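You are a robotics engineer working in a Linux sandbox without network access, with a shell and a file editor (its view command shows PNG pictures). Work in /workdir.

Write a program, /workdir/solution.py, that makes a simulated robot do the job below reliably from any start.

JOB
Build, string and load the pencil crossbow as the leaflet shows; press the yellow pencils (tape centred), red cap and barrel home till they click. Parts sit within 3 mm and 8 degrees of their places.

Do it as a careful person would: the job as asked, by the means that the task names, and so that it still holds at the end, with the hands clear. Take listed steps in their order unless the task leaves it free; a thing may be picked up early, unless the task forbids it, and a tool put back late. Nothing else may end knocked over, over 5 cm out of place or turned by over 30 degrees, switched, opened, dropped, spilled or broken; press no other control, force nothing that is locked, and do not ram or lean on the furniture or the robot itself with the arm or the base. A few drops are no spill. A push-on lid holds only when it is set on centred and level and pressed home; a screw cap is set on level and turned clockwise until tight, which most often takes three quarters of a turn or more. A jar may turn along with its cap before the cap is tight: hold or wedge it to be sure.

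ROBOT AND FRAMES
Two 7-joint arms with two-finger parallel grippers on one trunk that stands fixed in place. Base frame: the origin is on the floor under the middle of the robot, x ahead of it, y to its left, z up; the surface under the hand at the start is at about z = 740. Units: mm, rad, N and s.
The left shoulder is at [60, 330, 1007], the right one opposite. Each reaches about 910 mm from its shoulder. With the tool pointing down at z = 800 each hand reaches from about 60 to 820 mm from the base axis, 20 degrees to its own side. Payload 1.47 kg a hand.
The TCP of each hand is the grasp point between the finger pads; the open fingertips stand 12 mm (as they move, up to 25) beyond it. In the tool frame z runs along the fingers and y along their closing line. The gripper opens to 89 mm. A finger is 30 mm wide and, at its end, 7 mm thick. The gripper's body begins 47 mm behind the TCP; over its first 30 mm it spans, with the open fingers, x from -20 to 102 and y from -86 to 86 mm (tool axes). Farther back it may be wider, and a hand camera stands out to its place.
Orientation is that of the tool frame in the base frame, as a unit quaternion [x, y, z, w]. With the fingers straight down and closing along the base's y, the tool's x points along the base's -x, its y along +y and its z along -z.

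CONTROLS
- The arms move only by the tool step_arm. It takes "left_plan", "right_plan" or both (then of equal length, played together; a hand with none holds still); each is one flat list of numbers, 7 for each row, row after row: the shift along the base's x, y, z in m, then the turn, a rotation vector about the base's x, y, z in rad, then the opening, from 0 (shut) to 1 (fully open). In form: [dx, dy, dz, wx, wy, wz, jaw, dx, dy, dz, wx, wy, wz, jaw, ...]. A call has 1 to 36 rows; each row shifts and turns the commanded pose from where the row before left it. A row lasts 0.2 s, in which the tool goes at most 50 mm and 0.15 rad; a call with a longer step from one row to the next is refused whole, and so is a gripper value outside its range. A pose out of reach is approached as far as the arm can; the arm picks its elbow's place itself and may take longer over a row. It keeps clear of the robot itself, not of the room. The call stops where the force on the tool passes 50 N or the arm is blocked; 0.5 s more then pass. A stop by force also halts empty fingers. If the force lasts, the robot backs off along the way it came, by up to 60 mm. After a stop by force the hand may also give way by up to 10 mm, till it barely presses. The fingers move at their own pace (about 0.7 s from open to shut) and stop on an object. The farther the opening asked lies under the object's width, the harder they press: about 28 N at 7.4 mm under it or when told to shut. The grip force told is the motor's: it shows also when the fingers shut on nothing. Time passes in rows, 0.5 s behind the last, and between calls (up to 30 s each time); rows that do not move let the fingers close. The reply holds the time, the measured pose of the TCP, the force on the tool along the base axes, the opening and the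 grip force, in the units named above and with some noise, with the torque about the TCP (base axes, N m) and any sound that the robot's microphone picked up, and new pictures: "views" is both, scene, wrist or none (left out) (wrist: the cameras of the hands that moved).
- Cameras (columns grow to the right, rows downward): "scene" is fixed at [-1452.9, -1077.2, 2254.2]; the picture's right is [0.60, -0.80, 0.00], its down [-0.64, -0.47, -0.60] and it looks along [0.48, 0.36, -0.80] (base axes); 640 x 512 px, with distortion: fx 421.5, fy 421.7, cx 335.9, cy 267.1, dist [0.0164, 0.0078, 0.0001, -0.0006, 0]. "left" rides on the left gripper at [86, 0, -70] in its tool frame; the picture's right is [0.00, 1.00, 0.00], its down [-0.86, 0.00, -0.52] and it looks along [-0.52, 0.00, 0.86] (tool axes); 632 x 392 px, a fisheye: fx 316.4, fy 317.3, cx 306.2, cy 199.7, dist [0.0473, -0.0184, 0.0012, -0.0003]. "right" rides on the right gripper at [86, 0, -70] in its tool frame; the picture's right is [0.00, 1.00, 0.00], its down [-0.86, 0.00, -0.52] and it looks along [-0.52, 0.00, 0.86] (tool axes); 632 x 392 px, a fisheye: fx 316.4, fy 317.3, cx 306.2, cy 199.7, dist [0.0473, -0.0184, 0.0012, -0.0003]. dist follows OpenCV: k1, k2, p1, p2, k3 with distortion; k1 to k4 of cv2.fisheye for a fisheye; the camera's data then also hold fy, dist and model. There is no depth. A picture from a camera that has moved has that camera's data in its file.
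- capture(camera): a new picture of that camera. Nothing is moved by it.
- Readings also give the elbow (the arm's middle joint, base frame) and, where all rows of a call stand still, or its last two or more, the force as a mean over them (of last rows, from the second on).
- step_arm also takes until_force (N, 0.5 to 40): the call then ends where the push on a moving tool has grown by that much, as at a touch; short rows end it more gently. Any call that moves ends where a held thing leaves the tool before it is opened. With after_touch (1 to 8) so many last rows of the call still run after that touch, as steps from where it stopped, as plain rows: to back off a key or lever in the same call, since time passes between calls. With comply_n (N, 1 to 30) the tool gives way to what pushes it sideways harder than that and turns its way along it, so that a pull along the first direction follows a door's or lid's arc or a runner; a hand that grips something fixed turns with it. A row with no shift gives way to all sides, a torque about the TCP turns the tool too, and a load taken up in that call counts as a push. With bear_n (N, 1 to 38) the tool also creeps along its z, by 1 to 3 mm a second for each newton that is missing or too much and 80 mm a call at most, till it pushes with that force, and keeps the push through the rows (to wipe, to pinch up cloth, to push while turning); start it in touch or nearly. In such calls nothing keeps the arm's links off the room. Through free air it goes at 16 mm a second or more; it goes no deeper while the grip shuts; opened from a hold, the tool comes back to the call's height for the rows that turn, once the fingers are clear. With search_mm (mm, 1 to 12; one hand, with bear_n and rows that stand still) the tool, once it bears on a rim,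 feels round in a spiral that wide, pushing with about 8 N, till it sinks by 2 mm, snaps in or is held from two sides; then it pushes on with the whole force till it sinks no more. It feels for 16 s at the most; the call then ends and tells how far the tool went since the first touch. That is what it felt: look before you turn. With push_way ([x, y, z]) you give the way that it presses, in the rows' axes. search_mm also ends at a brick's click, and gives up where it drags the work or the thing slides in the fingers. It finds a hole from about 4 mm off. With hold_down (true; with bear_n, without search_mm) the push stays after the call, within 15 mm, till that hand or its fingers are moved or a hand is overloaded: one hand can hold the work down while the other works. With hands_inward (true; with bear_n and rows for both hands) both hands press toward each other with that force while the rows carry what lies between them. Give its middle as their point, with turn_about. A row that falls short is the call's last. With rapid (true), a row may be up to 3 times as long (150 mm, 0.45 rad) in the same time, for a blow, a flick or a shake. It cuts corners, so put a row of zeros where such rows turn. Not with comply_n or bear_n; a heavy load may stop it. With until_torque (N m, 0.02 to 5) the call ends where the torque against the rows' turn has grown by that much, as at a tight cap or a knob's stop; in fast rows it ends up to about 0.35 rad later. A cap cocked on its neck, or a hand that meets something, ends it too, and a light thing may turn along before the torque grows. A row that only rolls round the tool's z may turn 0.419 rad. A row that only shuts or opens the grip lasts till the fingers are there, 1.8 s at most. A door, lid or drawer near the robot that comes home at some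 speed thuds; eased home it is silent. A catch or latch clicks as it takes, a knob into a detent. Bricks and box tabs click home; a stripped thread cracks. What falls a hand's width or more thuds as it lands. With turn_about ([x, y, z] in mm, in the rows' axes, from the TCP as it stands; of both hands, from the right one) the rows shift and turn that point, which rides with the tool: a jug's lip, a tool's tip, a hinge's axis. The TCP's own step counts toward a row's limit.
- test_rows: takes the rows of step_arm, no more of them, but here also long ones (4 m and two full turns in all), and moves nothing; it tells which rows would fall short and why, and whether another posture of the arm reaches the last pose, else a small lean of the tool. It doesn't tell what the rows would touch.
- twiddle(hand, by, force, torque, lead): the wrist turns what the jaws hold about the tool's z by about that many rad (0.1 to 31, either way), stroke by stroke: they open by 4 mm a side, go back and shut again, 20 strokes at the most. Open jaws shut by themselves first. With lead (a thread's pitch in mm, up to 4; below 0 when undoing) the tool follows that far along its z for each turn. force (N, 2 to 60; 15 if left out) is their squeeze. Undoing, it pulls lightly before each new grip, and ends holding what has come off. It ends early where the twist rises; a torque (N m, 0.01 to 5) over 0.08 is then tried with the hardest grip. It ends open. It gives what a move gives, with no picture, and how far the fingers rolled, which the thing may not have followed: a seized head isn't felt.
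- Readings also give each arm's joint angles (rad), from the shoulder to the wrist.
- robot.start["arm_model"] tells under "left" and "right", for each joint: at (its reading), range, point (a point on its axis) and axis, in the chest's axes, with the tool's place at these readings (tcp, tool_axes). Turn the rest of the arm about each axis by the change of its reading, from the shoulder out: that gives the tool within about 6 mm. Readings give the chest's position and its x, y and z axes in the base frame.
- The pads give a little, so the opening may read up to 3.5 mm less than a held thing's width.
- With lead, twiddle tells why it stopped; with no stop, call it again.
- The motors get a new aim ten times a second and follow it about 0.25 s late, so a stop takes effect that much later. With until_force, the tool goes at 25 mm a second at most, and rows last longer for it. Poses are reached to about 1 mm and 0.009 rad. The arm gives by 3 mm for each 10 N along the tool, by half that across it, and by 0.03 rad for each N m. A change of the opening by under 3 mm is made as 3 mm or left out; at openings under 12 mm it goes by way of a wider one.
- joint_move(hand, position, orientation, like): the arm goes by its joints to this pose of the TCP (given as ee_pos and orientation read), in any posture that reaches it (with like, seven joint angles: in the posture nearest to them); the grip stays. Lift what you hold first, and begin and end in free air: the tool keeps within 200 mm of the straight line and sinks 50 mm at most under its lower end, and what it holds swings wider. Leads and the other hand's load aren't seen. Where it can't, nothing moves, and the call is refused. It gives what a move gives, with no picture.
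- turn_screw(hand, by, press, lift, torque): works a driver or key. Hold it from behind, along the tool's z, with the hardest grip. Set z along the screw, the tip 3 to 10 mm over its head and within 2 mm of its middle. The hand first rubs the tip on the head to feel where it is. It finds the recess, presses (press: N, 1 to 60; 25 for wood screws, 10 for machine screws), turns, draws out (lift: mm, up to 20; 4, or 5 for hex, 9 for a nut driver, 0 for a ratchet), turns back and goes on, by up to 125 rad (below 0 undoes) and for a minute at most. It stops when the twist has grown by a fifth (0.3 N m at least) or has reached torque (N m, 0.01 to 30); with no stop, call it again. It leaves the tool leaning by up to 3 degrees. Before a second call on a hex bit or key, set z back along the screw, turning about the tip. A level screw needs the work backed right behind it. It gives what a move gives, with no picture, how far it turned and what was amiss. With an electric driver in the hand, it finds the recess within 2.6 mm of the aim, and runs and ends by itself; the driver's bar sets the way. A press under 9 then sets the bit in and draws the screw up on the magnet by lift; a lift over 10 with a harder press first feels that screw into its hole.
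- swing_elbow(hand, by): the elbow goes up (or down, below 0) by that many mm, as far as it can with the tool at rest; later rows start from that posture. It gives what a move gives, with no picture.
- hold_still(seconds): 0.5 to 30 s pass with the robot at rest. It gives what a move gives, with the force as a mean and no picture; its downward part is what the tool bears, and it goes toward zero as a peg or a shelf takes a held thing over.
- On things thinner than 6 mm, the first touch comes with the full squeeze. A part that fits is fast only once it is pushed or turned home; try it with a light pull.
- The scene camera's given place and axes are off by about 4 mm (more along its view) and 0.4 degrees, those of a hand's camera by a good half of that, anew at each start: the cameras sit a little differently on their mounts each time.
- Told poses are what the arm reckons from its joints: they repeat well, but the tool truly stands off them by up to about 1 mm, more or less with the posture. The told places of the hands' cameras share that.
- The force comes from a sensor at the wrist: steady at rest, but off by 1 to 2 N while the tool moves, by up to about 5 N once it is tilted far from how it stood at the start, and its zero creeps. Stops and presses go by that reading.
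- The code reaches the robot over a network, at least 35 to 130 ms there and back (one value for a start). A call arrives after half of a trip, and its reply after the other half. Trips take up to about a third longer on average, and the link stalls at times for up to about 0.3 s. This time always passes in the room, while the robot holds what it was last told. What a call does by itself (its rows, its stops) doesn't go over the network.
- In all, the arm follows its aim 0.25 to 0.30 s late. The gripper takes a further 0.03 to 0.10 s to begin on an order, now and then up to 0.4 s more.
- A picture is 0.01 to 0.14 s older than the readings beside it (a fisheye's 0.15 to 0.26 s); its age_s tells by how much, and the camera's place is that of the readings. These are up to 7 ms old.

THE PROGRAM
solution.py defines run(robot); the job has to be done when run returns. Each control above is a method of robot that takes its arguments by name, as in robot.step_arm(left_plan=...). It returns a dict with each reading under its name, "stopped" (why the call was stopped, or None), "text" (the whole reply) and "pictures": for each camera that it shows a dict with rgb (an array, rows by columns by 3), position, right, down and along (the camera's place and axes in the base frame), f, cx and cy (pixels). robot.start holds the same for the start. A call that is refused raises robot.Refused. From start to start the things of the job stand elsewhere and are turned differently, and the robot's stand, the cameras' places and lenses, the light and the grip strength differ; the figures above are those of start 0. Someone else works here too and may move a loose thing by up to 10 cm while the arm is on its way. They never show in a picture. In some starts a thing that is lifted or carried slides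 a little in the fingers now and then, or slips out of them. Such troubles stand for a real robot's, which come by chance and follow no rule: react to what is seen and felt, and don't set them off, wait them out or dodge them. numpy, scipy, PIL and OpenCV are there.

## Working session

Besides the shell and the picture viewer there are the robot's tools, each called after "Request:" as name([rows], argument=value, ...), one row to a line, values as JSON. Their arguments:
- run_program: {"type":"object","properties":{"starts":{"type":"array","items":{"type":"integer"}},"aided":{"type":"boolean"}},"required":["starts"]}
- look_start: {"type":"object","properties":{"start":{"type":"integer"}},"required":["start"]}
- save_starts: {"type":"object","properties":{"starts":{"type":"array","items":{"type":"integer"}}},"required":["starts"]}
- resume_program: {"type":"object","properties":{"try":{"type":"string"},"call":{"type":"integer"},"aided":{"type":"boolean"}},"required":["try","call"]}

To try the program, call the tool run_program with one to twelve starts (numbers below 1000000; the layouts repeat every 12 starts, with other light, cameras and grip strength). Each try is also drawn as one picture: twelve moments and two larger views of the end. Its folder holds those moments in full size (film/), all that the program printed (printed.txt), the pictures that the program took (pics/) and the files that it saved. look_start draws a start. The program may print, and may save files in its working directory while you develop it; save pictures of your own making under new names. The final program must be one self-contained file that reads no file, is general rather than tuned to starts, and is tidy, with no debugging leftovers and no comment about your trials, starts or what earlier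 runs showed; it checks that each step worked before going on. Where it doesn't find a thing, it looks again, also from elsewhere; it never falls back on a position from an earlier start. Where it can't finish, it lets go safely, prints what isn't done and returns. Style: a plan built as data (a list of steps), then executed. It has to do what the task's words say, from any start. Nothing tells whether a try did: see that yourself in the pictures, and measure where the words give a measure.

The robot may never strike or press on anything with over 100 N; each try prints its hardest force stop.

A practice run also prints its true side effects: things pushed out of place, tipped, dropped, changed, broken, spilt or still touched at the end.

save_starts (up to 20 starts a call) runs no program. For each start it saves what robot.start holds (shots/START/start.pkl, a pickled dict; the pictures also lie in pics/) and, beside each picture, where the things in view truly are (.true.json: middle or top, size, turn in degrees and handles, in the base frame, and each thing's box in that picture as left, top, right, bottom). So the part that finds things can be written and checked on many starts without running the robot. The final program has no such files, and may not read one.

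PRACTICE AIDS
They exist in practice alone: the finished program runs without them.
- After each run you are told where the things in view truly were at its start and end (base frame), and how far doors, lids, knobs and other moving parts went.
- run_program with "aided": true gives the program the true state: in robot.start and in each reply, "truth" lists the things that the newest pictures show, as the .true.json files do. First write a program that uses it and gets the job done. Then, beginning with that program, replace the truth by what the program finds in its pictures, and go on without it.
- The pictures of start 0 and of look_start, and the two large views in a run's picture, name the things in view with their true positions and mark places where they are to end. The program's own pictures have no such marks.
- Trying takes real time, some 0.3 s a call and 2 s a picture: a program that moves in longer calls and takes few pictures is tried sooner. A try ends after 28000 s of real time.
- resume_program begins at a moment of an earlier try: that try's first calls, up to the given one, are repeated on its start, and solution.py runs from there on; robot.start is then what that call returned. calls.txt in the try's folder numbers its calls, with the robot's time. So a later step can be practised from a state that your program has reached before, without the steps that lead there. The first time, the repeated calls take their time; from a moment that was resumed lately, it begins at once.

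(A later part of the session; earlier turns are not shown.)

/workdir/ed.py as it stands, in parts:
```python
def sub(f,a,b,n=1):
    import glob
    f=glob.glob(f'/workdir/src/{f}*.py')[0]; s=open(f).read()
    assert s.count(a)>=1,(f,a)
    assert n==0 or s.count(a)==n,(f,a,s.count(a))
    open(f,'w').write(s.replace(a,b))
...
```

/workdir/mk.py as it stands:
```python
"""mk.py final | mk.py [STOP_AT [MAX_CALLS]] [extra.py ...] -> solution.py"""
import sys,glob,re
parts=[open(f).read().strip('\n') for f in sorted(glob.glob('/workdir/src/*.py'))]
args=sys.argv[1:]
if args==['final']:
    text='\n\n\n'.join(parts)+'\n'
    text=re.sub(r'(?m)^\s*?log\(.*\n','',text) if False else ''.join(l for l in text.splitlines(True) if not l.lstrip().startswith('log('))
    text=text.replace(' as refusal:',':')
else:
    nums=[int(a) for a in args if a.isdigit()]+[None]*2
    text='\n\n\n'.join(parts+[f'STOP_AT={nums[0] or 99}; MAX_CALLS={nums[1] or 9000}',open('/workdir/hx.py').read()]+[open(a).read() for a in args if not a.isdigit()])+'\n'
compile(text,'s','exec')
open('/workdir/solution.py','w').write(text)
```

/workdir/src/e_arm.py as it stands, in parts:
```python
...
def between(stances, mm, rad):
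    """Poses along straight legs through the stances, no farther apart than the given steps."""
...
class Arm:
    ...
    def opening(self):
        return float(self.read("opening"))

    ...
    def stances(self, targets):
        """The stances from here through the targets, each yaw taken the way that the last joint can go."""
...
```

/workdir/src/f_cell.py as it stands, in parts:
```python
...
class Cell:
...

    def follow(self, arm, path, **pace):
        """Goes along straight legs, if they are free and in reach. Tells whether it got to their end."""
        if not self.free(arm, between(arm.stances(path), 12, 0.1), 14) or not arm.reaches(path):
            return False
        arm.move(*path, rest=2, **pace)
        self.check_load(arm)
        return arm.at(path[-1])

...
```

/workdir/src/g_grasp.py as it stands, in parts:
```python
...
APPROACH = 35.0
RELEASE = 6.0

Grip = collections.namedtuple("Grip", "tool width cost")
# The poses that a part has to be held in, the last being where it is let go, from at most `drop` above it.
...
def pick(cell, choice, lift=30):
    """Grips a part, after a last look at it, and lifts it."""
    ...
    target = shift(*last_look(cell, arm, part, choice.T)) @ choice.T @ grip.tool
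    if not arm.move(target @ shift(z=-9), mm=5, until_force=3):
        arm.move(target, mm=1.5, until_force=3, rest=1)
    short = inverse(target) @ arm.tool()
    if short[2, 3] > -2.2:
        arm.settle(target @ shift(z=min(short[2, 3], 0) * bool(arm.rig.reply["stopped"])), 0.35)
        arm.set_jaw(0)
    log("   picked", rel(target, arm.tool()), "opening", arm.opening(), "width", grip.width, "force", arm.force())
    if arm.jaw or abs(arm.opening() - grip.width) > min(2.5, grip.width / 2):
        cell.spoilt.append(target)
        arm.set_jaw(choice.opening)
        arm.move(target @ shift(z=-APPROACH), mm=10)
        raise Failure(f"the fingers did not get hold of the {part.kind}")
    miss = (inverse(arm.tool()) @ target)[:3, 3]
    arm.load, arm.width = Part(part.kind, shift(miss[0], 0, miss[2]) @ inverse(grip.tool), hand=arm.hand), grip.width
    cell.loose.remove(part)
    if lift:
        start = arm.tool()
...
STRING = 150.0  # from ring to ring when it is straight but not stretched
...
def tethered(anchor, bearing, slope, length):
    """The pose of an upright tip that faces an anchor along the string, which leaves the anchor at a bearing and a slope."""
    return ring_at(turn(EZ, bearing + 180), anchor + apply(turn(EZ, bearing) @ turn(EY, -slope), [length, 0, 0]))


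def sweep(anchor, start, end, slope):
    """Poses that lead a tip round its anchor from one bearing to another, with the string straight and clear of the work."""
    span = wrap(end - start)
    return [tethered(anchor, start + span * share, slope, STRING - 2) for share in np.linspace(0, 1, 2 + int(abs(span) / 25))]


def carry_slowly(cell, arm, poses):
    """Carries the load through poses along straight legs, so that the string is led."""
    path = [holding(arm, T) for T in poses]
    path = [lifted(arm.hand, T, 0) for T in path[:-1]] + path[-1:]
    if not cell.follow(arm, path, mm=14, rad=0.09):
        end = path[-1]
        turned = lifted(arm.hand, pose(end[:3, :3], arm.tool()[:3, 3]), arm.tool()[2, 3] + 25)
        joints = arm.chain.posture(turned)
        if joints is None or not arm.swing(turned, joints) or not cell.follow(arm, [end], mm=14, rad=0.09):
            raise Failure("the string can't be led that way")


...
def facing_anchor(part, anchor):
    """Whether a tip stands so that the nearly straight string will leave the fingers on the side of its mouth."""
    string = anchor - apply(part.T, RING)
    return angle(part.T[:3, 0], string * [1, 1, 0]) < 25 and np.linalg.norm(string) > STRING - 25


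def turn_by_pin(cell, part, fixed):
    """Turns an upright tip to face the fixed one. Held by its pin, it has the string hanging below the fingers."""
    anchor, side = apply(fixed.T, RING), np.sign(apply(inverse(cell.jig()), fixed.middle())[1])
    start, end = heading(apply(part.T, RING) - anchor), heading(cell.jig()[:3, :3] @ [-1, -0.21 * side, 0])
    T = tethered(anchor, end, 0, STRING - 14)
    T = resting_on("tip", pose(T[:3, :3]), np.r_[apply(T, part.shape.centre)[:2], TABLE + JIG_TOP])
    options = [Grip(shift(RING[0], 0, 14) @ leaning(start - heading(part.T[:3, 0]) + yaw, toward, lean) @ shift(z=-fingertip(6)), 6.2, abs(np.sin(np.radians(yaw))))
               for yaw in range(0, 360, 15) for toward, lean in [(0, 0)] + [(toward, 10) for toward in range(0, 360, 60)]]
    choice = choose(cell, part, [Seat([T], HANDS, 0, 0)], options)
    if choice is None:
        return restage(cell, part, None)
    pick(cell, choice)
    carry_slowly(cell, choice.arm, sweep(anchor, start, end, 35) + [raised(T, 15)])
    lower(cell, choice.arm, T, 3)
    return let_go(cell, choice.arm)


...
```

```bash
cd /workdir && cat src/d_find.py; cat lg.sh; cat dev.py | head -80
```

```text
# ---------------------------------------------------------------- colours

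# Colours are logs of red and blue over green, counted from those of the wooden boards.
HUES = {"green": (-0.73, -0.31), "blue": (-0.57, 0.76), "orange": (0.43, -0.57), "pink": (0.32, 0.25),
        "yellow": (0.08, -0.68), "red": (0.84, 0.11)}
BROWN, GREY = (0.19, -0.12), (-0.11, 0.14)


def chroma(view):
    if "chroma" not in view.maps:
        logs = np.log(cv2.GaussianBlur(view.rgb.astype(np.float32), (0, 0), 0.8) + 4)
        view.maps["chroma"] = np.dstack([logs[..., 0] - logs[..., 1], logs[..., 2] - logs[..., 1], logs.mean(2)])
    return view.maps["chroma"]


def learn_wood(views):
    """Finds the colour that the boards have in the pictures of one camera."""
    pixels = np.vstack([chroma(v)[::3, ::3].reshape(-1, 3) for v in views])
    pixels, mount = pixels[pixels[:, 2] > np.percentile(pixels[:, 2], 60), :2], views[0].mount
    for width in (0.07, 0.06, 0.05, 0.04, 0.03, 0.03, 0.03):
        weight = np.exp(-0.5 * (((pixels - mount.wood) / width) ** 2).sum(1))
        mount.wood = weight @ pixels / weight.sum()


def ramp(x, low, high):
    return np.clip((x - low) / (high - low), 0, 1)


def relief(view):
    """How much brighter each pixel is than those around it, with boards and table brought to one level."""
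    if "relief" not in view.maps:
        blueness = np.clip((chroma(view)[..., :2] - view.mount.wood) @ unit(GREY) / np.linalg.norm(GREY), 0, 1.3)
        level = chroma(view)[..., 2] + 0.24 * cv2.GaussianBlur(blueness, (0, 0), 1.0)
        around = cv2.medianBlur(np.clip(80 * (level - 2.8), 0, 255).astype(np.uint8), 81) / 80 + 2.806
        view.maps["relief"] = level - around
    return view.maps["relief"]


def colour_map(view, colour):
    """How much each pixel looks like the colour, from 0 to 1."""
    if colour not in view.maps:
        tint, light = chroma(view)[..., :2] - view.mount.wood, chroma(view)[..., 2]
        if colour in HUES:
            size, way = np.linalg.norm(HUES[colour]), unit(HUES[colour])
            along, across = tint @ way, tint @ [-way[1], way[0]]
            like = ramp(along / size, 0.3, 0.6) * np.exp(-(across / (0.06 + 0.25 * np.abs(along))) ** 2)
        elif colour == "wood":
            like = np.exp(-0.5 * (tint ** 2).sum(2) / 0.055 ** 2)
        elif colour == "brown":
            like = np.exp(-0.5 * ((tint - BROWN) ** 2).sum(2) / 0.09 ** 2) * ramp(-relief(view), 0, 0.2)
        elif colour == "black":
            like = ramp(-relief(view), 0.4, 0.8) * ramp(tint @ unit(BROWN), 0.15, 0.05)
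        elif colour == "rough":
            slope = np.sqrt(sum(cv2.Sobel(chroma(view) * np.float32([1.5, 1.5, 1]), -1, *d, scale=0.125) ** 2 for d in ((1, 0), (0, 1))).sum(2))
            vivid = cv2.dilate(ramp(np.linalg.norm(tint - [-0.05, 0.05], axis=2), 0.2, 0.35), np.ones((7, 7)))
            like = ramp(slope, 0.018, 0.04) * (1 - vivid)
        elif colour == "print":
            fine = light - cv2.GaussianBlur(light, (0, 0), 3)
            like = ramp(cv2.GaussianBlur(np.abs(fine), (0, 0), 4), 0.015, 0.04)
        else:
            stands_out = np.maximum(ramp(relief(view), 0.05, 0.15), 0.6 * ramp(-relief(view), 0.12, 0.3))
            like = stands_out * ramp(np.linalg.norm(tint - [-0.06, 0.06], axis=2), 0.14, 0.08)
        view.maps[colour] = like.astype(np.float32)
    return view.maps[colour]


def outline_mask(view, pieces, T, margin):
    """1 in the picture where convex pieces stand, and for a margin of pixels around them."""
    mask = np.zeros(view.rgb.shape[:2], np.uint8)
    for piece in pieces:
        pixels = view.project(apply(T, ((piece[:, None] + piece) / 2).reshape(-1, 3)))
        cv2.fillConvexPoly(mask, cv2.convexHull(np.clip(pixels, -2000, 2000).round().astype(np.int32)), 1)
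    return cv2.dilate(mask, np.ones((2 * margin + 1,) * 2))


def finger_mask(view):
    """1 where the hand stands in its camera's way."""
    if "fingers" not in view.maps:
        outline = zip(view.opening / 2 + np.array([0, 12, 0, 45]), fingertip(view.opening) - np.array([0, 0, 60, 60]))
        pieces = mirrored([np.array([[x, y, z] for y, z in outline for x in (-18, 18)])], 1)
        view.maps["fingers"] = outline_mask(view, pieces, view.tool(), 4)
    return view.maps["fingers"]


def shows(view, point, margin=15):
    pixel = view.project(point)
    return bool(view.inside(pixel, margin)) and not sample(finger_mask(view), pixel)


# ---------------------------------------------------------------- searching the table

CELL = 3.0
BOARDS = ("jig", "rack", "tray")
AREA = (185, 960, -560, 700)


def unexplained(view, colour, known):
    """A colour's likeness, less what known bodies account for. Of a board, these are its edges and its rests."""
    mask = np.zeros(view.rgb.shape[:2], np.uint8)
    for body in [body for body in known if body.seen_at(view) is not None]:
        board = body.kind in BOARDS
        if colour != "black" or body.kind != "rack":
            mask |= outline_mask(view, body.shape.pieces[board:], body.seen_at(view), 4)
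        if board:
            slab = body.shape.pieces[0]
            for a, b, _, _ in faces_and_edges(slab)[1]:
                line = view.project(apply(body.T, np.linspace(slab[a], slab[b], 16)))
                cv2.polylines(mask, [np.clip(line, -2000, 2000).round().astype(np.int32)], False, 1, 6)
    return cv2.GaussianBlur(colour_map(view, colour) * (1 - np.float32(0.8) * mask), (0, 0), 2 if colour == "rough" else 0.3)


def atlas(views, colour, height, area, known):
    """A colour's likeness on a level plane over the table, as a mean over the views."""
    x, y = np.meshgrid(np.arange(*area[:2], CELL), np.arange(*area[2:], CELL), indexing="ij")
    points = np.dstack([x, y, np.full(x.shape, TABLE + height)])
    total, weights = np.zeros(x.shape), np.full(x.shape, 1e-3)
    for view in views:
        pixels = view.project(points)
        weight = view.inside(pixels) * (1 - sample(finger_mask(view), pixels)) * unit(view.eye() - points)[..., 2] ** 3
        total += weight * sample(unexplained(view, colour, known), pixels)
        weights += weight
    return (total / weights).astype(np.float32)


def match(views, probes, yaws, area=AREA, count=4, spacing=20.0, known=()):
    """The places and yaws on the table at which a pattern fits best, as (score, pose).

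    Each probe is a colour, a height, points (x, y) and a weight: below 0 where the colour should be lacking.
    """
    margin = int(max(np.linalg.norm(p[2], axis=1).max() for p in probes) / CELL) + 2
    maps = {}
    for colour, height, _, _ in probes:
        if (colour, height) not in maps:
            maps[colour, height] = np.pad(atlas(views, colour, height, area, known), margin)
    rows, columns = np.array(next(iter(maps.values())).shape) - 2 * margin
    best, best_yaw = np.full((rows, columns), -9, np.float32), np.zeros((rows, columns))
    for yaw in yaws:
        score = np.zeros_like(best)
        for colour, height, points, weight in probes:
            part = np.zeros_like(best)
            for i, j in margin + np.round(np.array(points) @ turn(EZ, yaw)[:2, :2].T / CELL).astype(int):
                part += maps[colour, height][i:i + rows, j:j + columns]
            score += part * (weight / len(points))
        best_yaw[score > best] = yaw
        best = np.maximum(best, score)
    found = []
    for _ in range(count):
        i, j = np.unravel_index(best.argmax(), best.shape)
        found.append((float(best[i, j]), shift(area[0] + CELL * i, area[2] + CELL * j, TABLE) @ turn(EZ, best_yaw[i, j])))
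        cv2.circle(best, (int(j), int(i)), int(spacing / CELL), -9, -1)
    return found


def rim(x0, x1, y0, y1, inset, count=8):
    corners = np.array([(x0 + inset, y0 + inset), (x1 - inset, y0 + inset), (x1 - inset, y1 - inset), (x0 + inset, y1 - inset)])
    return np.vstack([np.linspace(a, b, count, endpoint=False) for a, b in zip(corners, np.roll(corners, -1, 0))])


def wooden(height, *limits):
    return [("wood", height, rim(*limits, 6), 1), ("wood", height, rim(*limits, -9), -1)]


def lattice(xs, ys):
    return np.array(list(itertools.product(xs, ys)), float)


PATTERNS = {
    "jig": wooden(26, -165, 75, -87.5, 87.5) + [
        ("brown", 58, [(32, 0), (48, 0), (-14, 0), (0, 14), (0, -14), (0, 34), (0, -34), (-86, 6), (-86, -6)], 1)],
    "rack": wooden(BOARD, -110, 110, -150, 150) + [
        ("brown", 19, [(x + s * 6, y) for x, y, _, _ in RACK_RESTS for s in (-1, 1)], 1),
        ("green", 25, lattice([0, 40], [-60, 10, 80]), 0.4), ("yellow", 25, lattice([-80, -40], [-60, -15, 35, 80]), 0.4)],
    "tray": wooden(BOARD, -110, 110, -150, 150) + [("brown", 19, [r[:2] for r in TRAY_RESTS], 0.3)],
    "leaflet": [("print", z, lattice([z * 147 / 264], np.linspace(-190, 190, 12)), 0.33) for z in (0, 50, 110)] + [
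        ("print", z, lattice([z * 147 / 264], [-235, 235]), -0.1) for z in (0, 50, 110)] + [
        ("print", 0, lattice([-16, -24], np.linspace(-190, 190, 12)), -0.7)],
}


ON_TABLE = (30, 30, 0.01, 1e-4, 1e-4, 0.2)
LEVEL = (30, 30, 30, 1e-4, 1e-4, 0.5)
ON_AXIS = (30, 30, 30, 1e-3, 0.1, 0.1)
COLOURS = {"saddle": "blue", "cap": "red", "tip": "orange", "yellow": "yellow", "green": "green", "barrel": "black",
           "band": "rough", "peg": "rough", "dart": "pale"}
RODS = ("yellow", "green", "barrel", "dart")
LEAST_SCORE = collections.defaultdict(lambda: 0.45, peg=0.33, dart=0.4, barrel=0.58)


class Part(Body):
    """A body of a known kind."""

    def __init__(self, kind, T, spread=None, hand=None):
        super().__init__(SHAPES[kind], T, spread, hand, COLOURS.get(kind))
        self.kind = kind

    def spot(self):
        return self.T @ shift(*anchor(self.kind))

    def convincing(self):
        return self.score > LEAST_SCORE[self.kind]


def anchor(kind):
    """The point of a part at which its pattern is sighted."""
    return SHAPES[kind].centre if kind in ("peg", "dart") else SHAPES[kind].weight_centre


def ring(radius, count=12):
    return radius * np.array([[np.cos(a), np.sin(a)] for a in 2 * np.pi * np.arange(count) / count])


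def part_pattern(kind, z):
    """The probes for a part whose middle is at a height, and the yaws to try."""
    colour = COLOURS[kind]
    if kind == "peg":
        return [(colour, z, lattice(range(-33, 34, 6), [-6, 0, 6]), 1), (colour, z, rim(-54, 54, -28, 28, 0, 5), -0.5)], range(0, 180, 10)
    if kind not in RODS:
        inner, outer = {"saddle": (9, 28), "cap": (11, 48), "tip": (6, 36), "band": (10, 26)}[kind]
        return [(colour, z, np.vstack([ring(inner, 8), ring(inner / 2, 4)]), 1), (colour, z, ring(outer), -1)], [0]
    half = {"yellow": 84, "green": 84, "barrel": 37, "dart": 32}[kind]
    along = np.linspace(-half, half, 15)
    probes = [(colour, z, lattice(along[np.abs(along) > 15] if kind == "yellow" else along, [0]), 1),
              (colour, z, lattice(along, [-10, 10]), -1)]
    if kind == "dart":
        return probes + [("pink", z, lattice([36, 40, 44], [-2, 2]), 1.5)], range(0, 360, 3)
    return probes + [(colour, z, lattice([-half - 12, half + 12], [0]), -0.3)], np.arange(0, 180, 3 if half < 50 else 1.5)


@functools.lru_cache(None)
def resting_attitudes(kind):
    """The ways in which a part can lie on a level top."""
    shape = SHAPES[kind]
    hull, ups = ConvexHull(shape.corners), []
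    for corners, plane in zip(shape.corners[hull.simplices], hull.equations):
        foot = shape.weight_centre - (plane[:3] @ shape.weight_centre + plane[3]) * plane[:3]
        if (np.linalg.lstsq(np.vstack([corners.T, np.ones(3)]), np.r_[foot, 1], rcond=None)[0] > -0.02).all():
            ups += [-plane[:3]] * all(angle(-plane[:3], S[:3, :3] @ up) > 10 for up in ups for S in SYMMETRIES[kind])
    return [pose(Rotation.align_vectors([EZ], [up])[0].as_matrix()) for up in ups]


def attitudes(kind, spot, thorough):
    """Orientations from which to look for a part."""
    if kind in RODS:
        slopes = (0, 5, -5, 10, -10, 16, -16, 24, -24) if thorough else (0,)
        return [turn(EZ, heading(spot[:3, 0]) + yaw) @ turn(EY, slope) for yaw in (0, -2, 2) for slope in slopes]
    span = {"saddle": 90, "band": 180}.get(kind, 360)
    resting = [turn(EZ, yaw) @ R for R in resting_attitudes(kind) for yaw in range(0, span if R[2, 2] > 0.9 else 360, 12)]
    leaning = [turn(EZ, yaw + way) @ turn(EX, 20) @ turn(EZ, -way) for yaw in range(0, span, 12) for way in range(0, 360, 60)]
    any_way = [pose(R) for R in Rotation.random(900 * (kind == "tip"), random_state=1).as_matrix()]
    return resting + (leaning + any_way) * thorough


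def gap(a, b, limit):
    """How far apart two bodies are, up to a limit; below 0 where they overlap."""
    if np.linalg.norm(a.middle() - b.middle()) < a.shape.radius + b.shape.radius + limit:
        for one, other in ((a, b), (b, a)):
            points = apply(inverse(other.T) @ one.T, one.shape.skin)
            points = points[(np.abs(points - other.shape.centre) < other.shape.half + limit).all(1)]
            if len(points):
                limit = min(limit, -other.shape.depth(points).max())
    return limit


def clearance(body, others, limit):
    """How far a body is from the table and from other bodies, up to a limit."""
    low = body.heights()[0]
    limit = min(limit, low - TABLE)
    for other in others:
        if other.heights()[1] > low - limit:
            limit = gap(body, other, limit)
    return limit


def judge(part, place, views, screens):
    """Rates a fitted pose by its edges, by the colour that it covers and by whether the part could lie so."""
    part.agreement = align(part, views, np.zeros((1, 3)), screens, most=None, blur=0.8)
    part.merit = part.score + part.agreement
    if part.kind not in RODS:
        free = clearance(part, screens, 15)
        part.merit -= 0.2 * max(-free - 1.5, 0) + 0.02 * max(free - 2, 0)
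        for view in views if part.colour in HUES else []:
            mask = outline_mask(view, part.shape.pieces, part.T, 0)
            near = outline_mask(view, [place + box(*[-0.9 * part.shape.radius, 0.9 * part.shape.radius] * 3)], np.eye(4), 0)
            like = colour_map(view, part.colour)
            part.merit += (like * mask).sum() / (np.maximum(like * near, mask).sum() + 1) / len(views)
    return part


def levelled(part):
    """The nearest pose in which a part stands upright, if there is one within 25 degrees."""
    up = max((part.T[:3, :3] @ S[:3, 2] for S in SYMMETRIES[part.kind]), key=lambda up: up[2])
    if part.kind in RODS or angle(up, EZ) > 25:
        return None
    return nudged(part.T, np.r_[0, 0, 0, unit(np.cross(up, EZ)) * np.radians(angle(up, EZ))])


def recognise(kind, spot, views, screens, thorough):
    """The best fitting pose of a part that was sighted at a spot."""
    shape, place, seeds, fits = SHAPES[kind], spot[:3, 3], [], []
    scale = np.mean([v.focal[0] / np.linalg.norm(v.eye() - place) for v in views])
    shifts = grid(*{"peg": (14, 8, 8), "cap": (10, 6, 6)}.get(kind, (6, 6, 6)), step=2)

    def refine(T, spread=ON_AXIS if kind in RODS else LOOSE):
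        part = Part(kind, T, spread)
        align(part, views, grid(3, 3, 3), screens)
        fits.append(judge(fit([part], views, (max(2.5 * scale, 3), 3, 2, 1.5), screens, settle=False), place, views, screens))

    for R in attitudes(kind, spot, thorough):
        part = Part(kind, shift(*place) @ R @ shift(*-anchor(kind)))
        moves = apply(R, shifts)
        moves[:, 2] = np.maximum(moves[:, 2], TABLE - 2 - part.heights()[0])
        seeds.append((align(part, views, moves, most=None if kind in RODS else 100, blur=max(1.5, round(1.2 * scale))), part.T))
    for _, T in sorted(seeds, key=lambda seed: -seed[0])[:12 if thorough and kind not in RODS else 4]:
        refine(T)
    if kind == "tip":
        best = max(fits, key=lambda part: part.merit).T
        for yaw, flip in itertools.product((0, 90, 180, 270), (0, 180)):
            refine(best @ turn(EZ, yaw) @ turn(EX, flip))
    for part in sorted(fits, key=lambda part: -part.merit)[:3]:
        if levelled(part) is not None:
            refine(levelled(part), LEVEL)
            fits[-1].merit += 0.06 if part.colour == "rough" else 0.015
    return max(fits, key=lambda part: part.merit)


def sight(kind, views, area, known, heights, count=1):
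    """The spots within an area that look most like a part, known bodies apart."""
    masks = [b for b in known if COLOURS[kind] in ("rough", "black") or b.kind not in BOARDS]
    masks += [Part("label", b.T) for b in masks if b.kind in ("rack", "tray")]
    matches = [(score, raised(T, z)) for z in heights for score, T in match(views, *part_pattern(kind, z), area, count, 32, masks)]
    spots = []
    for score, T in sorted(matches, key=lambda m: -m[0]):
        if score > 0.2 and all(np.linalg.norm((T - other)[:2, 3]) > 28 for other in spots):
            log("      sight", kind, round(score, 2), T[:3, 3])
            spots.append(T)
    return spots[:count]


def focused(spot, colour, views):
    """A spot moved along the line of sight to where the views agree best on a colour around it."""
    ray = np.mean([view.eye() for view in views], axis=0) - spot[:3, 3]
    moves = np.outer(np.arange(max(TABLE + 4 - spot[2, 3], -36), 37, 2), ray / ray[2])
    points = spot[:3, 3] + moves[:, None] + grid(24, 24, 0, step=3)
    like = np.array([sample(colour_map(view, colour), view.project(points)) for view in views])
    return shift(*moves[(like.var(0).sum(1) / (like.mean(0).sum(1) + 1e-3)).argmin()]) @ spot


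def identify(kind, spots, views, known, thorough):
    """The best fit of a part at any of the spots, or None where no view shows them."""
    fits = []
    for spot in spots:
        near = sorted((v for v in views if shows(v, spot[:3, 3])), key=lambda v: np.linalg.norm(v.eye() - spot[:3, 3]))[:3]
        if near:
            fits.append(recognise(kind, spot, near, known, thorough))
            if thorough and kind not in RODS and apart(fits[-1].spot(), spot)[0] > 5:
                fits.append(recognise(kind, fits[-1].spot(), near, known, thorough))
            log("      fit", kind, fits[-1].middle(), "tilt", round(angle(fits[-1].T[:3, 2], EZ)), np.array([fits[-1].score, fits[-1].agreement, fits[-1].merit]))
    return max(fits, key=lambda part: part.merit if thorough else part.agreement, default=None)


def find_furniture(kind, views, taken):
    """The jig, a board or the leaflet, in pictures of the whole table."""
    for _, T in match(views, PATTERNS[kind], range(-45, 46, 2) if kind == "leaflet" else range(0, 360, 3), spacing=60):
        body = Part(kind, T, ON_TABLE)
        if all(np.linalg.norm(body.middle() - other.middle()) > 150 for other in taken):
            return fit([body], views, (12, 8, 5, 3) if kind == "jig" else (6, 4, 3, 2), taken, settle=False)
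    raise Failure(f"the {kind} was not found")
#!/bin/bash
# lg.sh run_start [from [to]] : condensed log
awk -v a=${2:-0} -v b=${3:-99999} '($1+0>=a && $1+0<=b) || $1!~/^[0-9]+$/' /workdir/runs/$1/log.txt | grep -v -E "${SKIP:- sight | fit | refit | moved | slide |CHECKPOINT}" | sed -E 's/ +/ /g; s/\[ /[/g; s/ \]/]/g' | cut -c1-${W:-190}
import sys,glob,os,pickle,json,inspect,time
import numpy as np
np.set_printoptions(suppress=True,precision=2,linewidth=170)
for _f in sorted(glob.glob('/workdir/src/*.py')):
    exec(compile(open(_f).read(),_f,'exec'),globals())
from scipy.optimize import least_squares
def ld(f): return np.load(f,allow_pickle=True).item()
def defaults(f): return {k:v.default for k,v in inspect.signature(f).parameters.items()}
def crop(view,P,half,size=400,bodies=(),gain=1.15,label=None,fing=True):
    P=np.array(P,float); C=view.camera(); o=C[:3,3]; z=P-o; D=np.linalg.norm(z); z/=D
    x=-C[:3,0]; x=unit(x-z*(x@z)); y=np.cross(z,x)
    g=(np.arange(size)-(size-1)/2)/(size/2)*half
    u,v=np.meshgrid(g,g); m=view.project(P+u[...,None]*x+v[...,None]*y).astype(np.float32)
    im=cv2.remap(np.ascontiguousarray(view.rgb[:,:,::-1]),m[...,0],m[...,1],cv2.INTER_CUBIC)
    im=np.clip(255*(im/255.)**0.8*gain,0,255).astype(np.uint8)
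    others=list(bodies)+([Body(fingers(view.opening),np.eye(4),hand=view.hand)] if fing else [])
    for k,b in enumerate(bodies):
        if b.seen_at(view) is None: continue
        idx,_=visible_edges(view,b,others); d=apply(b.seen_at(view),b.shape.points[idx])-o; d=d*(D/(d@z))[:,None]
        for p in np.stack([d@x,d@y],-1)/half*(size/2)+(size-1)/2:
            if abs(p).max()<5000: cv2.circle(im,(int(p[0]*4),int(p[1]*4)),4,[(255,255,0),(255,0,255),(0,255,255),(0,255,0)][k%4],-1,cv2.LINE_AA,2)
    if label is not None: cv2.putText(im,str(label),(5,18),0,0.55,(0,0,255),2)
    return im
def sheet(ims,cols,name='/workdir/v/a.png'):
    ims=list(ims)
    while len(ims)%cols: ims=ims+[np.zeros_like(ims[0])]
    cv2.imwrite(name,np.vstack([np.hstack(ims[i:i+cols]) for i in range(0,len(ims),cols)]))
def fitdims(fn,par,free,groups,reaches=(3,2,1.5),spacing=1,screens=(),wprior=0.3):
    """groups: list of (body, views); the body's shape is replaced"""
    par=dict(par)
    for reach in reaches:
        sh=Shape(fn(**par),spacing); obs=[]
        for b,vs in groups:
            b.shape=sh
            for v in vs:
                m=measure(v,b,[b]+list(screens)+list(getattr(b,'screens',[])),reach)
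                if m: obs.append((groups.index((b,vs)),v,sh.source[m[0]],m[1],m[2],m[4]*m[5]))
        G=len(groups); N=len(obs)
        def res(x):
            p=dict(par); p.update(zip(free,x[6*G+3*N:])); V=np.vstack(fn(**p)); out=[]
            for i,(gi,v,s,u,n,q) in enumerate(obs):
                b=groups[gi][0]; T=b.seen_at(v)@nudged(np.eye(4),x[6*gi:6*gi+6]*[1,1,1,.03,.03,.03]*(b.spread is not None))
                a,c=V[s[:,0].astype(int)],V[s[:,1].astype(int)]
                out.append(((v.project(apply(T,a+(c-a)*s[:,2:])+x[6*G+3*i:6*G+3*i+3]*(b.hand is None))-u)*n).sum(1)*np.sqrt(q))
            return np.r_[np.concatenate(out),x[:6*G]*.05,x[6*G:6*G+3*N]*2,wprior*(x[6*G+3*N:]-x0[6*G+3*N:])]
        x0=np.r_[np.zeros(6*G+3*N),[par[k] for k in free]]
        r=least_squares(res,x0,loss='cauchy',f_scale=max(.4,reach/5),max_nfev=10); x=r.x
        for gi,(b,vs) in enumerate(groups): b.T=b.T@nudged(np.eye(4),x[6*gi:6*gi+6]*[1,1,1,.03,.03,.03]*(b.spread is not None))
        par.update(zip(free,x[6*G+3*N:]))
    print(fn.__name__,'med',np.median(np.abs(r.fun)).round(3),{k:round(float(v),2) for k,v in par.items()})
    for b,vs in groups: b.shape=Shape(fn(**par),spacing)
    return par
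def loadk(f,mounts=None):
    d=pickle.load(open(f,'rb')); v=View.__new__(View)
    mounts={} if mounts is None else mounts
    if d['hand'] not in mounts:
        m=Mount.__new__(Mount); m.told=d['told']; m.error=d['merr'].copy(); m.wood=d.get('wood',np.array([.03,-.25])); mounts[d['hand']]=m
    v.mount=mounts[d['hand']]
    for k in ('hand','rgb','focal','middle','dist','reading','error','opening'): setattr(v,k,d[k])
    v.smooth=cv2.GaussianBlur(255*(v.rgb.astype(np.float32)/255)**1.6,(0,0),0.7); v.size=np.array(v.rgb.shape[1::-1]); v.maps={}; v.raw=d; v.tag=f[:-4].split('_')[-1]; v.file=f
    return v
def loadrun(d,pat='*'):
    m={}; return [loadk(f,m) for f in sorted(glob.glob(f'/workdir/runs/{d}/k_*_{pat}.pkl'))]
def truth(s):
    th={}
    for f in glob.glob(f'/workdir/shots/{s%12}/pics/*.true.json'):
        for t in json.load(open(f))['things']: th[(t['name'],tuple(t['centre']))]=t
    return list(th.values())
def load008(s):
    vs=loadrun(f'008_start{s}')
    for h in HANDS: learn_wood([v for v in vs if v.hand==h and v.tag=='survey'])
    return vs
def tpose(t): return shift(*t['centre'])@turn(EZ,t['yaw'] or 0)
NAMES={'saddle':'cross saddle','cap':'cross cap','tip':'string tip','band':'wound band','peg':'banded clothes peg','yellow':'taped pencil','green':'stock pencil','barrel':'short barrel','dart':'eraser-tipped dart'}
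def loadcal(s):
    al=load008(s); c=pickle.load(open(f'/workdir/v/cal{s}.pkl','rb'))
    for v in al: v.mount.error=c['err'][v.hand]
    return al,[Body(SHAPES[k],T) for k,T in zip(('jig','rack','tray','leaflet'),c['T'])]
def rel(A,B):
    d=twist_between(np.eye(4),inverse(A)@B); return np.r_[d[:3],np.degrees(d[3:])]
```

```bash
cd /workdir && ls runs | tail -8; ls runs/021_start0 | head -80; W=220 ./lg.sh 021_start0 826 1150 | head -120
```

```text
016_start0
017_start0
018_start0
019_start0
020_start0
020_start3
020_start6
021_start0
calls.txt
cp_15.pkl
film
film.png
k_0736_study.pkl
k_0739_study.pkl
k_0742_study.pkl
k_0746_lastlook.pkl
k_0762_standtwin.pkl
k_0765_standtwin.pkl
k_0775_sightload.pkl
k_0807_finishslide.pkl
k_0823_verify.pkl
k_0826_verify.pkl
k_0835_study.pkl
k_0838_study.pkl
k_0841_study.pkl
k_0847_lastlook.pkl
k_0870_study.pkl
k_0873_study.pkl
k_0876_study.pkl
k_0879_study.pkl
k_0882_study.pkl
k_0885_study.pkl
k_0891_lastlook.pkl
k_0906_study.pkl
k_0909_study.pkl
k_0912_study.pkl
k_0918_lastlook.pkl
k_0933_study.pkl
k_0936_study.pkl
k_0939_study.pkl
k_0945_lastlook.pkl
k_0960_survey.pkl
k_0963_survey.pkl
k_0967_survey.pkl
k_0970_survey.pkl
k_0977_survey.pkl
k_0980_survey.pkl
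k_0983_survey.pkl
k_0986_survey.pkl
k_0993_study.pkl
k_0996_study.pkl
k_0999_study.pkl
k_1005_lastlook.pkl
k_1016_study.pkl
k_1019_study.pkl
k_1022_study.pkl
k_1028_lastlook.pkl
k_1043_survey.pkl
k_1046_survey.pkl
k_1050_survey.pkl
k_1053_survey.pkl
k_1060_survey.pkl
k_1063_survey.pkl
k_1066_survey.pkl
k_1069_survey.pkl
k_1076_study.pkl
k_1079_study.pkl
k_1082_study.pkl
k_1088_lastlook.pkl
k_1103_study.pkl
k_1106_study.pkl
k_1109_study.pkl
k_1115_lastlook.pkl
log.txt
pics
printed.txt
solution.py
 826 verify right tip [-0.1 0.4 -0.28 -0.04 -0.8 0.01] [0.81, 0.81] ERR [-0.14 -0.41 -0.46] true yaw -93.0 tilt 0
 826 STEP thread_on left tip 0 1038.9
 841 studied tip [351.96 225.57 780.61] tilt 0.6 yaw 114.7 0.79 ERR [-0.04 -0.43 0.61] true yaw 25.0 tilt 0
 841 choose tip 168 336 1 1 left cost 1.09 w 6.2 open 17.2 drop 0.0 tip [-5.45 -0. 13.99] lean 1>0 yaw 58>-162 seatcost 0.0
 847 last look [-0.33 -0.07 0. -0.07 0.03 0.02] 0.79 0.79
 854 picked [0.05 -0.36 0.1 0.05 -0.09 -0.09] opening 5.7 width 6.2 force [-0.1 -0.4 0.1]
 864 lowered [-0. -0.72 0.32 0. 0. -0.09] touch
 885 studied tip [327.62 237.27 774.22] tilt 134.8 yaw 65.5 0.85 ERR [0.62 0.27 0.22] true yaw 155.0 tilt 135
 885 choose tip 12520 101876 108 13 left cost 28.04 w 23 open 34.0 drop 0.0 tip [3.86 0. 1.04] lean 30>15 yaw -115>-90 seatcost 25.0
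 891 last look [-0.25 -0.11 0.25 -0.01 0.08 0.] 0.83 0.85
 898 picked [0.35 0.28 -1.11 -0.29 -0.13 0.1] opening 16.3 width 23 force [0. -1.1 1.5]
 900 FAILURE the fingers did not get hold of the tip thread_on>mount>fetch>restage>pick
 900 STEP thread_on left tip 1 1147.3
 912 studied tip [327.91 237.34 774.38] tilt 134.8 yaw 65.4 0.81 ERR [-0.09 0.34 0.38] true yaw 155.0 tilt 135
 912 choose tip 12520 102254 155 42 left cost 28.45 w 23 open 34.0 drop 0.0 tip [3.46 0. -1.81] lean 22>23 yaw -114>-90 seatcost 25.0
 918 last look [-0.19 0.26 0.19 0.02 0.02 0.04] 0.85 0.81
 925 picked [0.3 0.46 -0.14 -0.03 0.28 -0.16] opening 16.3 width 23 force [0.2 -0.7 1.8]
 927 FAILURE the fingers did not get hold of the tip thread_on>mount>fetch>restage>pick
 927 STEP thread_on left tip 2 1187.5
 939 studied tip [328.12 237.36 774.05] tilt 134.8 yaw 66.1 0.82 ERR [0.12 0.36 0.05] true yaw 156.0 tilt 135
 939 choose tip 12520 101816 200 55 left cost 28.63 w 23 open 34.0 drop 0.0 tip [-1.26 0. 2.77] lean 30>15 yaw -114>-90 seatcost 25.0
 945 last look [-0.33 -0.02 0.33 0.03 0.04 0.04] 0.82 0.82
 952 picked [0.44 -0.03 -1.01 0.06 -0.05 -0.39] opening 16.3 width 23 force [-0.4 -0.2 3.3]
 954 FAILURE the fingers did not get hold of the tip thread_on>mount>fetch>restage>pick
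 954 STEP thread_on left tip 3 1223.6
 999 studied tip [328.36 237.68 774.18] tilt 134.9 yaw 66.6 0.83 ERR [0.36 0.68 0.18] true yaw 156.0 tilt 135
 999 choose tip 12520 101735 203 65 left cost 28.72 w 23 open 34.0 drop 0.0 tip [7.72 0. -5.03] lean 37>8 yaw -113>-90 seatcost 25.0
1005 last look [-0.17 0.21 0.18 0.02 -0.01 0.02] 0.88 0.83
1008 picked [-0.27 0.13 -0.15 -0.17 0.11 0.05] opening 16.7 width 23 force [0. -0.3 0.1]
1010 FAILURE the fingers did not get hold of the tip thread_on>mount>fetch>restage>pick
1010 STEP thread_on left tip 4 1300.5
1022 studied tip [328.72 238.01 774.25] tilt 134.9 yaw 65.8 0.82 ERR [-0.28 0.01 0.25] true yaw 156.0 tilt 135
1022 choose tip 12520 102059 255 132 left cost 28.85 w 23 open 34.0 drop 0.0 tip [-0.7 0. -3.54] lean 22>23 yaw -114>-90 seatcost 25.0
1028 last look [-0.23 -0.09 0.23 0.03 -0.01 0.02] 0.79 0.82
1035 picked [-0.53 -0.24 -0.76 0.04 -0.12 0.04] opening 16.3 width 23 force [0.5 -1.7 1.7]
1037 FAILURE the fingers did not get hold of the tip thread_on>mount>fetch>restage>pick
1037 STEP thread_on left tip 5 1338.1
1082 studied tip [328.46 238.54 774.07] tilt 134.9 yaw 65.7 0.81 ERR [0.46 0.54 0.07] true yaw 156.0 tilt 135
1082 choose tip 12520 101741 155 45 left cost 28.50 w 23 open 34.0 drop 0.0 tip [5.08 0. 2.1] lean 22>23 yaw -114>-90 seatcost 25.0
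1088 last look [-0.42 0.25 0.42 -0. 0.11 -0.02] 0.88 0.81
1095 picked [-0.75 0.53 0.27 0.14 0.53 -0.43] opening 16.3 width 23 force [0.3 -0.5 0.3]
1097 FAILURE the fingers did not get hold of the tip thread_on>mount>fetch>restage>pick
1097 STEP thread_on left tip 6 1417.6
1109 studied tip [329.13 238.46 773.99] tilt 135.0 yaw 66.5 0.82 ERR [0.13 0.46 -0.01] true yaw 157.0 tilt 135
1109 choose tip 12520 101488 270 96 left cost 29.00 w 23 open 34.0 drop 0.0 tip [0.86 0. 6.44] lean 30>15 yaw -113>-90 seatcost 25.0
1115 last look [-0.37 0.04 0.37 -0. 0.09 0.01] 0.84 0.82
1122 picked [0.04 0.1 -0.66 0.01 0.1 -0.36] opening 16.3 width 23 force [0.2 -0.4 0.2]
1124 FAILURE the fingers did not get hold of the tip thread_on>mount>fetch>restage>pick
1128 END 1460.8 cpu 121
```

```bash
cd /workdir && cat ed.py && grep -h -E "stood|picked.*width (23|13.4) " runs/01[5-9]_start*/log.txt runs/02*_start*/log.txt | sed -E 's/ +/ /g' | cut -c1-170 | head -60; cat resume.txt
```

```text
def sub(f,a,b,n=1):
    import glob
    f=glob.glob(f'/workdir/src/{f}*.py')[0]; s=open(f).read()
    assert s.count(a)>=1,(f,a)
    assert n==0 or s.count(a)==n,(f,a,s.count(a))
    open(f,'w').write(s.replace(a,b))
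def block(f,start,end,new):
    import glob
    f=glob.glob(f'/workdir/src/{f}*.py')[0]; s=open(f).read()
    i=s.index(start); j=s.index(end,i+1) if end else len(s)
    open(f,'w').write(s[:i]+new+s[j:])
 753 picked [ 0.13 0.02 0.2 0.03 -0.34 -0.28] opening 23.2 width 23 force [-0.4 0.6 -0.2]
 765 stood (array([ 6.35, -12.55, 14.81]), 0, np.float64(0.74), 'ERR [-0.1 -0.67 0.82] true yaw 10.0 tilt 0')
 852 picked [-0.14 0.11 0.49 0.1 -0.24 -0.01] opening 23.2 width 23 force [-0.4 0.8 -0.2]
 940 picked [ 0.79 -0.55 -1.2 0.16 -0.17 0. ] opening 23.6 width 23 force [-1.9 0.8 1.8]
1115 picked [ 0.55 0.59 -0.3 -0. -0. 0.13] opening 22.8 width 23 force [1.6 1.1 1.1]
1228 picked [-0.52 0.06 0.61 -0.08 0.47 -0.05] opening 23.6 width 23 force [ 0.6 1.3 -0.8]
1269 picked [0.1 0.24 0.02 0.26 0.32 0.08] opening 22.8 width 23 force [ 0.1 1.3 -1.3]
1345 picked [-0.31 -0.69 0.06 -0.12 -0.08 -0.03] opening 23.2 width 23 force [ 1.1 2.1 -1. ]
1387 picked [-0.51 -0.36 -0.09 -0.12 0.3 0.02] opening 22.8 width 23 force [ 0.3 1.1 -0.8]
1501 picked [ 0.16 -0.51 -0.43 -0.05 0.13 0.3 ] opening 16.3 width 23 force [0.1 1.5 1. ]
1524 picked [ 0.17 0.7 0.65 0.52 -0.14 -0.35] opening 16.3 width 23 force [ 0.4 1.1 -0.2]
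 753 picked [-0.16 -0.57 1.01 -0.17 0.56 -0.18] opening 23.2 width 23 force [-0.4 0.9 -0.3]
 765 stood (array([ 7.44, -13.59, 15.61]), 0, np.float64(0.74), 'ERR [-0.77 -0.08 1.61] true yaw 24.0 tilt 0')
 898 picked [ 0.35 0.28 -1.11 -0.29 -0.13 0.1 ] opening 16.3 width 23 force [ 0. -1.1 1.5]
 925 picked [ 0.3 0.46 -0.14 -0.03 0.28 -0.16] opening 16.3 width 23 force [ 0.2 -0.7 1.8]
 952 picked [ 0.44 -0.03 -1.01 0.06 -0.05 -0.39] opening 16.3 width 23 force [-0.4 -0.2 3.3]
1008 picked [-0.27 0.13 -0.15 -0.17 0.11 0.05] opening 16.7 width 23 force [ 0. -0.3 0.1]
1035 picked [-0.53 -0.24 -0.76 0.04 -0.12 0.04] opening 16.3 width 23 force [ 0.5 -1.7 1.7]
1095 picked [-0.75 0.53 0.27 0.14 0.53 -0.43] opening 16.3 width 23 force [ 0.3 -0.5 0.3]
1122 picked [ 0.04 0.1 -0.66 0.01 0.1 -0.36] opening 16.3 width 23 force [ 0.2 -0.4 0.2]
/workdir/runs/020_start0/cp_14.pkl
```

```bash
cd /workdir && grep -h -E "choose tip|picked|studied tip" runs/020_start0/log.txt | awk '$1>728' | sed -E 's/ +/ /g' | cut -c1-190; grep -h -E "choose|picked" runs/020_start0/log.txt | awk '$1<728' | sed -E 's/ +/ /g' | cut -c1-150
```

```text
 742 studied tip [332.59 23.61 752.45] tilt 89.9 yaw 163.1 0.77 ERR [-0.41 -0.39 1.45] true yaw 16.0 tilt 90
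 742 choose tip final 253 253 55 None
 742 choose tip final 1112 17 4 right cost 2.25 w 23 open 34 drop 0.0 tip [ 0. 0. -4.] lean 0>0 yaw -169>-4 seatcost 0.0
 753 picked [ 0.13 0.02 0.2 0.03 -0.34 -0.28] opening 23.2 width 23 force [-0.4 0.6 -0.2]
 836 studied tip [344.41 210.79 780.43] tilt 0.0 yaw 100.0 0.8 ERR [ 0.41 -0.21 0.43] true yaw 10.0 tilt 0
 836 choose tip final 740 24 2 right cost 1.59 w 23 open 34 drop 0.0 tip [ 0. 0. -5.5] lean 0>0 yaw -80>-4 seatcost 0.0
 852 picked [-0.14 0.11 0.49 0.1 -0.24 -0.01] opening 23.2 width 23 force [-0.4 0.8 -0.2]
 928 studied tip [334.07 212.94 780.73] tilt 0.0 yaw 85.9 0.64 ERR [ 0.07 -0.06 0.73] true yaw 86.0 tilt 0
 928 choose tip final 638 6 1 right cost 1.66 w 23 open 34 drop 0.0 tip [ 0. 0. -5.5] lean 0>0 yaw -94>-1 seatcost 0.0
 940 picked [ 0.79 -0.55 -1.2 0.16 -0.17 0. ] opening 23.6 width 23 force [-1.9 0.8 1.8]
1101 studied tip [334.49 198.87 781.88] tilt 7.2 yaw -95.8 0.76 ERR [ 0.49 -0.13 -0.12] true yaw 174.0 tilt 7
1101 choose tip final 949 23 1 right cost 1.80 w 23 open 34 drop 0.0 tip [ 0. 0. -4.] lean 7>0 yaw -96>179 seatcost 0.0
1115 picked [ 0.55 0.59 -0.3 -0. -0. 0.13] opening 22.8 width 23 force [1.6 1.1 1.1]
1215 studied tip [364.75 123.9 800.22] tilt 176.4 yaw -171.9 0.78 ERR [ -1.25 -0.1 -13.78] true yaw -82.0 tilt 4
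1215 choose tip final 0 0 0 None
1215 choose tip stage 219838 348 44 right cost 29.11 w 23 open 34.0 drop 0.0 tip [6.5 0. 0.01] lean 26>23 yaw 8>30 seatcost 25.0
1228 picked [-0.52 0.06 0.61 -0.08 0.47 -0.05] opening 23.6 width 23 force [ 0.6 1.3 -0.8]
1253 studied tip [331.26 204.38 784.51] tilt 10.1 yaw 38.5 0.72 ERR [ 0.26 -0.62 0.51] true yaw -51.0 tilt 10
1253 choose tip final 626 10 1 right cost 2.33 w 23 open 34 drop 0.0 tip [ 0. 0. -5.5] lean 10>0 yaw -142>-1 seatcost 0.0
1269 picked [0.1 0.24 0.02 0.26 0.32 0.08] opening 22.8 width 23 force [ 0.1 1.3 -1.3]
1332 studied tip [487.08 131.05 791.42] tilt 173.7 yaw -1.5 0.75 ERR [ -0.92 1.05 -13.58] true yaw 88.0 tilt 7
1332 choose tip final 0 0 0 None
1332 choose tip stage 201866 5 5 right cost 27.47 w 23 open 34.0 drop 0.0 tip [3.5 0. 6.06] lean 29>16 yaw 177>180 seatcost 25.0
1345 picked [-0.31 -0.69 0.06 -0.12 -0.08 -0.03] opening 23.2 width 23 force [ 1.1 2.1 -1. ]
1371 studied tip [330.9 205.44 785.2 ] tilt 12.0 yaw -179.9 0.83 ERR [-0.1 -0.56 0.2 ] true yaw 90.0 tilt 12
1371 choose tip final 823 1 1 right cost 0.59 w 23 open 34 drop 0.0 tip [ 0.91 0. -6.94] lean 5>7 yaw -0>-3 seatcost 0.0
1387 picked [-0.51 -0.36 -0.09 -0.12 0.3 0.02] opening 22.8 width 23 force [ 0.3 1.1 -0.8]
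1488 studied tip [412.9 188.41 778.35] tilt 90.0 yaw 77.4 0.7 ERR [-0.1 -0.59 1.35] true yaw 71.0 tilt 90
1488 choose tip final 0 0 0 None
1488 choose tip final 939 13 2 right cost 1.53 w 23 open 34 drop 0.0 tip [ 0. 0. -4.] lean 0>0 yaw -90>172 seatcost 0.0
1488 choose tip stage 92742 1158 1409 right cost 16.27 w 23 open 34.0 drop 0.0 tip [ 0. -3.97 0.52] lean 7>55 yaw -13>180 seatcost 4.7
1501 picked [ 0.16 -0.51 -0.43 -0.05 0.13 0.3 ] opening 16.3 width 23 force [0.1 1.5 1. ]
1513 studied tip [412.89 187.48 778.32] tilt 90.0 yaw 77.7 0.8 ERR [-0.11 -0.52 1.32] true yaw 73.0 tilt 90
1513 choose tip final 0 0 0 None
1513 choose tip final 939 13 2 right cost 1.53 w 23 open 34 drop 0.0 tip [ 0. 0. -4.] lean 0>0 yaw -90>172 seatcost 0.0
1513 choose tip stage 92709 1158 1174 right cost 18.42 w 23 open 34.0 drop 0.0 tip [ 0. -3.97 0.52] lean 8>55 yaw -12>180 seatcost 4.7
1524 picked [ 0.17 0.7 0.65 0.52 -0.14 -0.35] opening 16.3 width 23 force [ 0.4 1.1 -0.2]
 92 choose saddle final 1260 37 20 right cost 1.15 w 28 open 39 drop 0.0 tip [0. 0. 7.25] lean 0>0 yaw -151>-94 seatcost 0.0
 100 picked [-0.12 -0.27 0.14 -0.14 0.08 0.28] opening 28.1 width 28 force [-0.4 0.1 -0.2]
 130 choose yellow final 1568 1 1 left cost 0.16 w 8 open 19 drop 0.0 tip [-72. 0. -5.] lean 0>0 yaw -178>176 seatcost 0.0
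 141 picked [-0.06 -0.63 -0.26 0.35 -0.22 0.27] opening 8.0 width 8 force [-0.2 0.1 0.1]
 187 choose yellow final 1568 357 207 left cost 2.37 w 8 open 19 drop 8.0 tip [-72. 0. -3.] lean 0>0 yaw -178>176 seatcost 0.0
 198 picked [-0.48 0.29 0.1 0.24 -0.21 0.05] opening 8.0 width 8 force [ 0.1 -0.1 0.3]
 246 choose green final 1120 1 1 left cost 0.15 w 8 open 19 drop 0.0 tip [15. 0. -5.] lean 0>0 yaw -178>86 seatcost 0.0
 257 picked [ 0.33 0.31 -0.39 -0.23 0.04 -0.39] opening 8.0 width 8 force [0.3 0. 0.2]
 284 choose green final 1120 298 148 left cost 2.33 w 8 open 19 drop 8.0 tip [15. 0. -3.] lean 0>0 yaw -178>86 seatcost 0.0
 295 picked [ 0.42 0.47 -0.24 0.23 0.09 0.02] opening 8.0 width 8 force [ 0.3 0. -0.2]
 328 choose cap final 1192 236 6 right cost 3.38 w 34.2 open 41.2 drop 0.0 tip [0. 0. 3.6] lean 20>0 yaw 111>-94 seatcost 0.0
 337 picked [-0.25 0.28 -0.27 -0.29 0.25 -0.32] opening 34.6 width 34.2 force [-0.2 0.3 0.5]
 388 choose band final 1142 68 17 right cost 1.75 w 21.8 open 32.8 drop 0.0 tip [-3.3 0. -2.09] lean 8>7 yaw -122>-4 seatcost 0.0
 399 picked [-0.14 -0.58 0.18 0.41 -0.2 0.11] opening 20.9 width 21.8 force [-0.6 0.1 0.2]
 471 choose band final 2040 60 12 right cost 0.96 w 21.8 open 32.8 drop 0.0 tip [-3. 0. -5.5] lean 0>0 yaw -180>176 seatcost 0.0
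 482 picked [-0.9 -0.1 -0.03 0.11 0.23 -0.24] opening 20.9 width 21.8 force [-0.3 0. -0.1]
 518 choose band final 2038 70 12 right cost 1.01 w 21.8 open 32.8 drop 0.0 tip [-3. 0. -5.5] lean 0>0 yaw -3>-4 seatcost 0.0
 531 picked [ 0.42 0.04 0.07 0.45 -0.13 0.05] opening 20.9 width 21.8 force [-0.4 0.4 -0.3]
 605 choose peg final 1098 10 1 left cost 1.10 w 21.7 open 32.7 drop 0.0 tip [ 0. 0. -5.5] lean 0>0 yaw 116>-94 seatcost 0.0
 613 picked [-0.07 0.09 -0.16 0. -0. -0.21] opening 21.7 width 21.7 force [ 0.1 -0.3 0.3]
 678 choose barrel final 478 82 28 left cost 1.83 w 8 open 19 drop 6.0 tip [ 0. 0. -3.] lean 0>0 yaw -178>86 seatcost 0.0
 689 picked [ 0.13 -0.2 0.43 0.35 -0.24 0.52] opening 8.4 width 8 force [-0.2 -0.1 0. ]
```

```bash
cd /workdir && cp -r src bak/src_c && cat > t.py <<'EOF'
from ed import *
sub('g','''    if arm.jaw or abs(arm.opening() - grip.width) > min(2.5, grip.width / 2):
''','''    play = min(2.5, grip.width / 2)
    if arm.jaw or not -max(play, SQUASH.get(part.kind, 0) * grip.width) < arm.opening() - grip.width < play:
''')
sub('g','''RELEASE = 6.0
''','''RELEASE = 6.0
SQUASH = {"tip": 0.35}  # the share of its width by which a part may give in a grip
''')
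sub('f','''    def follow(self, arm, path, **pace):''','''    def follow(self, arm, path, margin=14, **pace):''')
sub('f','''between(arm.stances(path), 12, 0.1), 14)''','''between(arm.stances(path), 12, 0.1), margin)''')
sub('g','''    if not cell.follow(arm, path, mm=14, rad=0.09):''','''    if not cell.follow(arm, path, 6, mm=14, rad=0.09):''')
sub('g','''not cell.follow(arm, [end], mm=14, rad=0.09)''','''not cell.follow(arm, [end], 6, mm=14, rad=0.09)''')
sub('g','''np.linalg.norm(string) > STRING - 25''','''np.linalg.norm(string) > 0.65 * STRING''')
sub('g','''T = tethered(anchor, end, 0, STRING - 14)''','''T = tethered(anchor, end, 0, 0.74 * STRING)''')
sub('g','''    pick(cell, choice)
    carry_slowly(cell, choice.arm, sweep(''','''    pick(cell, choice, 55)
    carry_slowly(cell, choice.arm, sweep(''')
EOF
python t.py && python mk.py && echo /workdir/runs/020_start0/cp_14.pkl > resume.txt && grep CHECKPOINT runs/020_start0/log.txt | tail -2
```

```text
 728 CHECKPOINT 14 cpu 75
 821 CHECKPOINT 15 cpu 91
```

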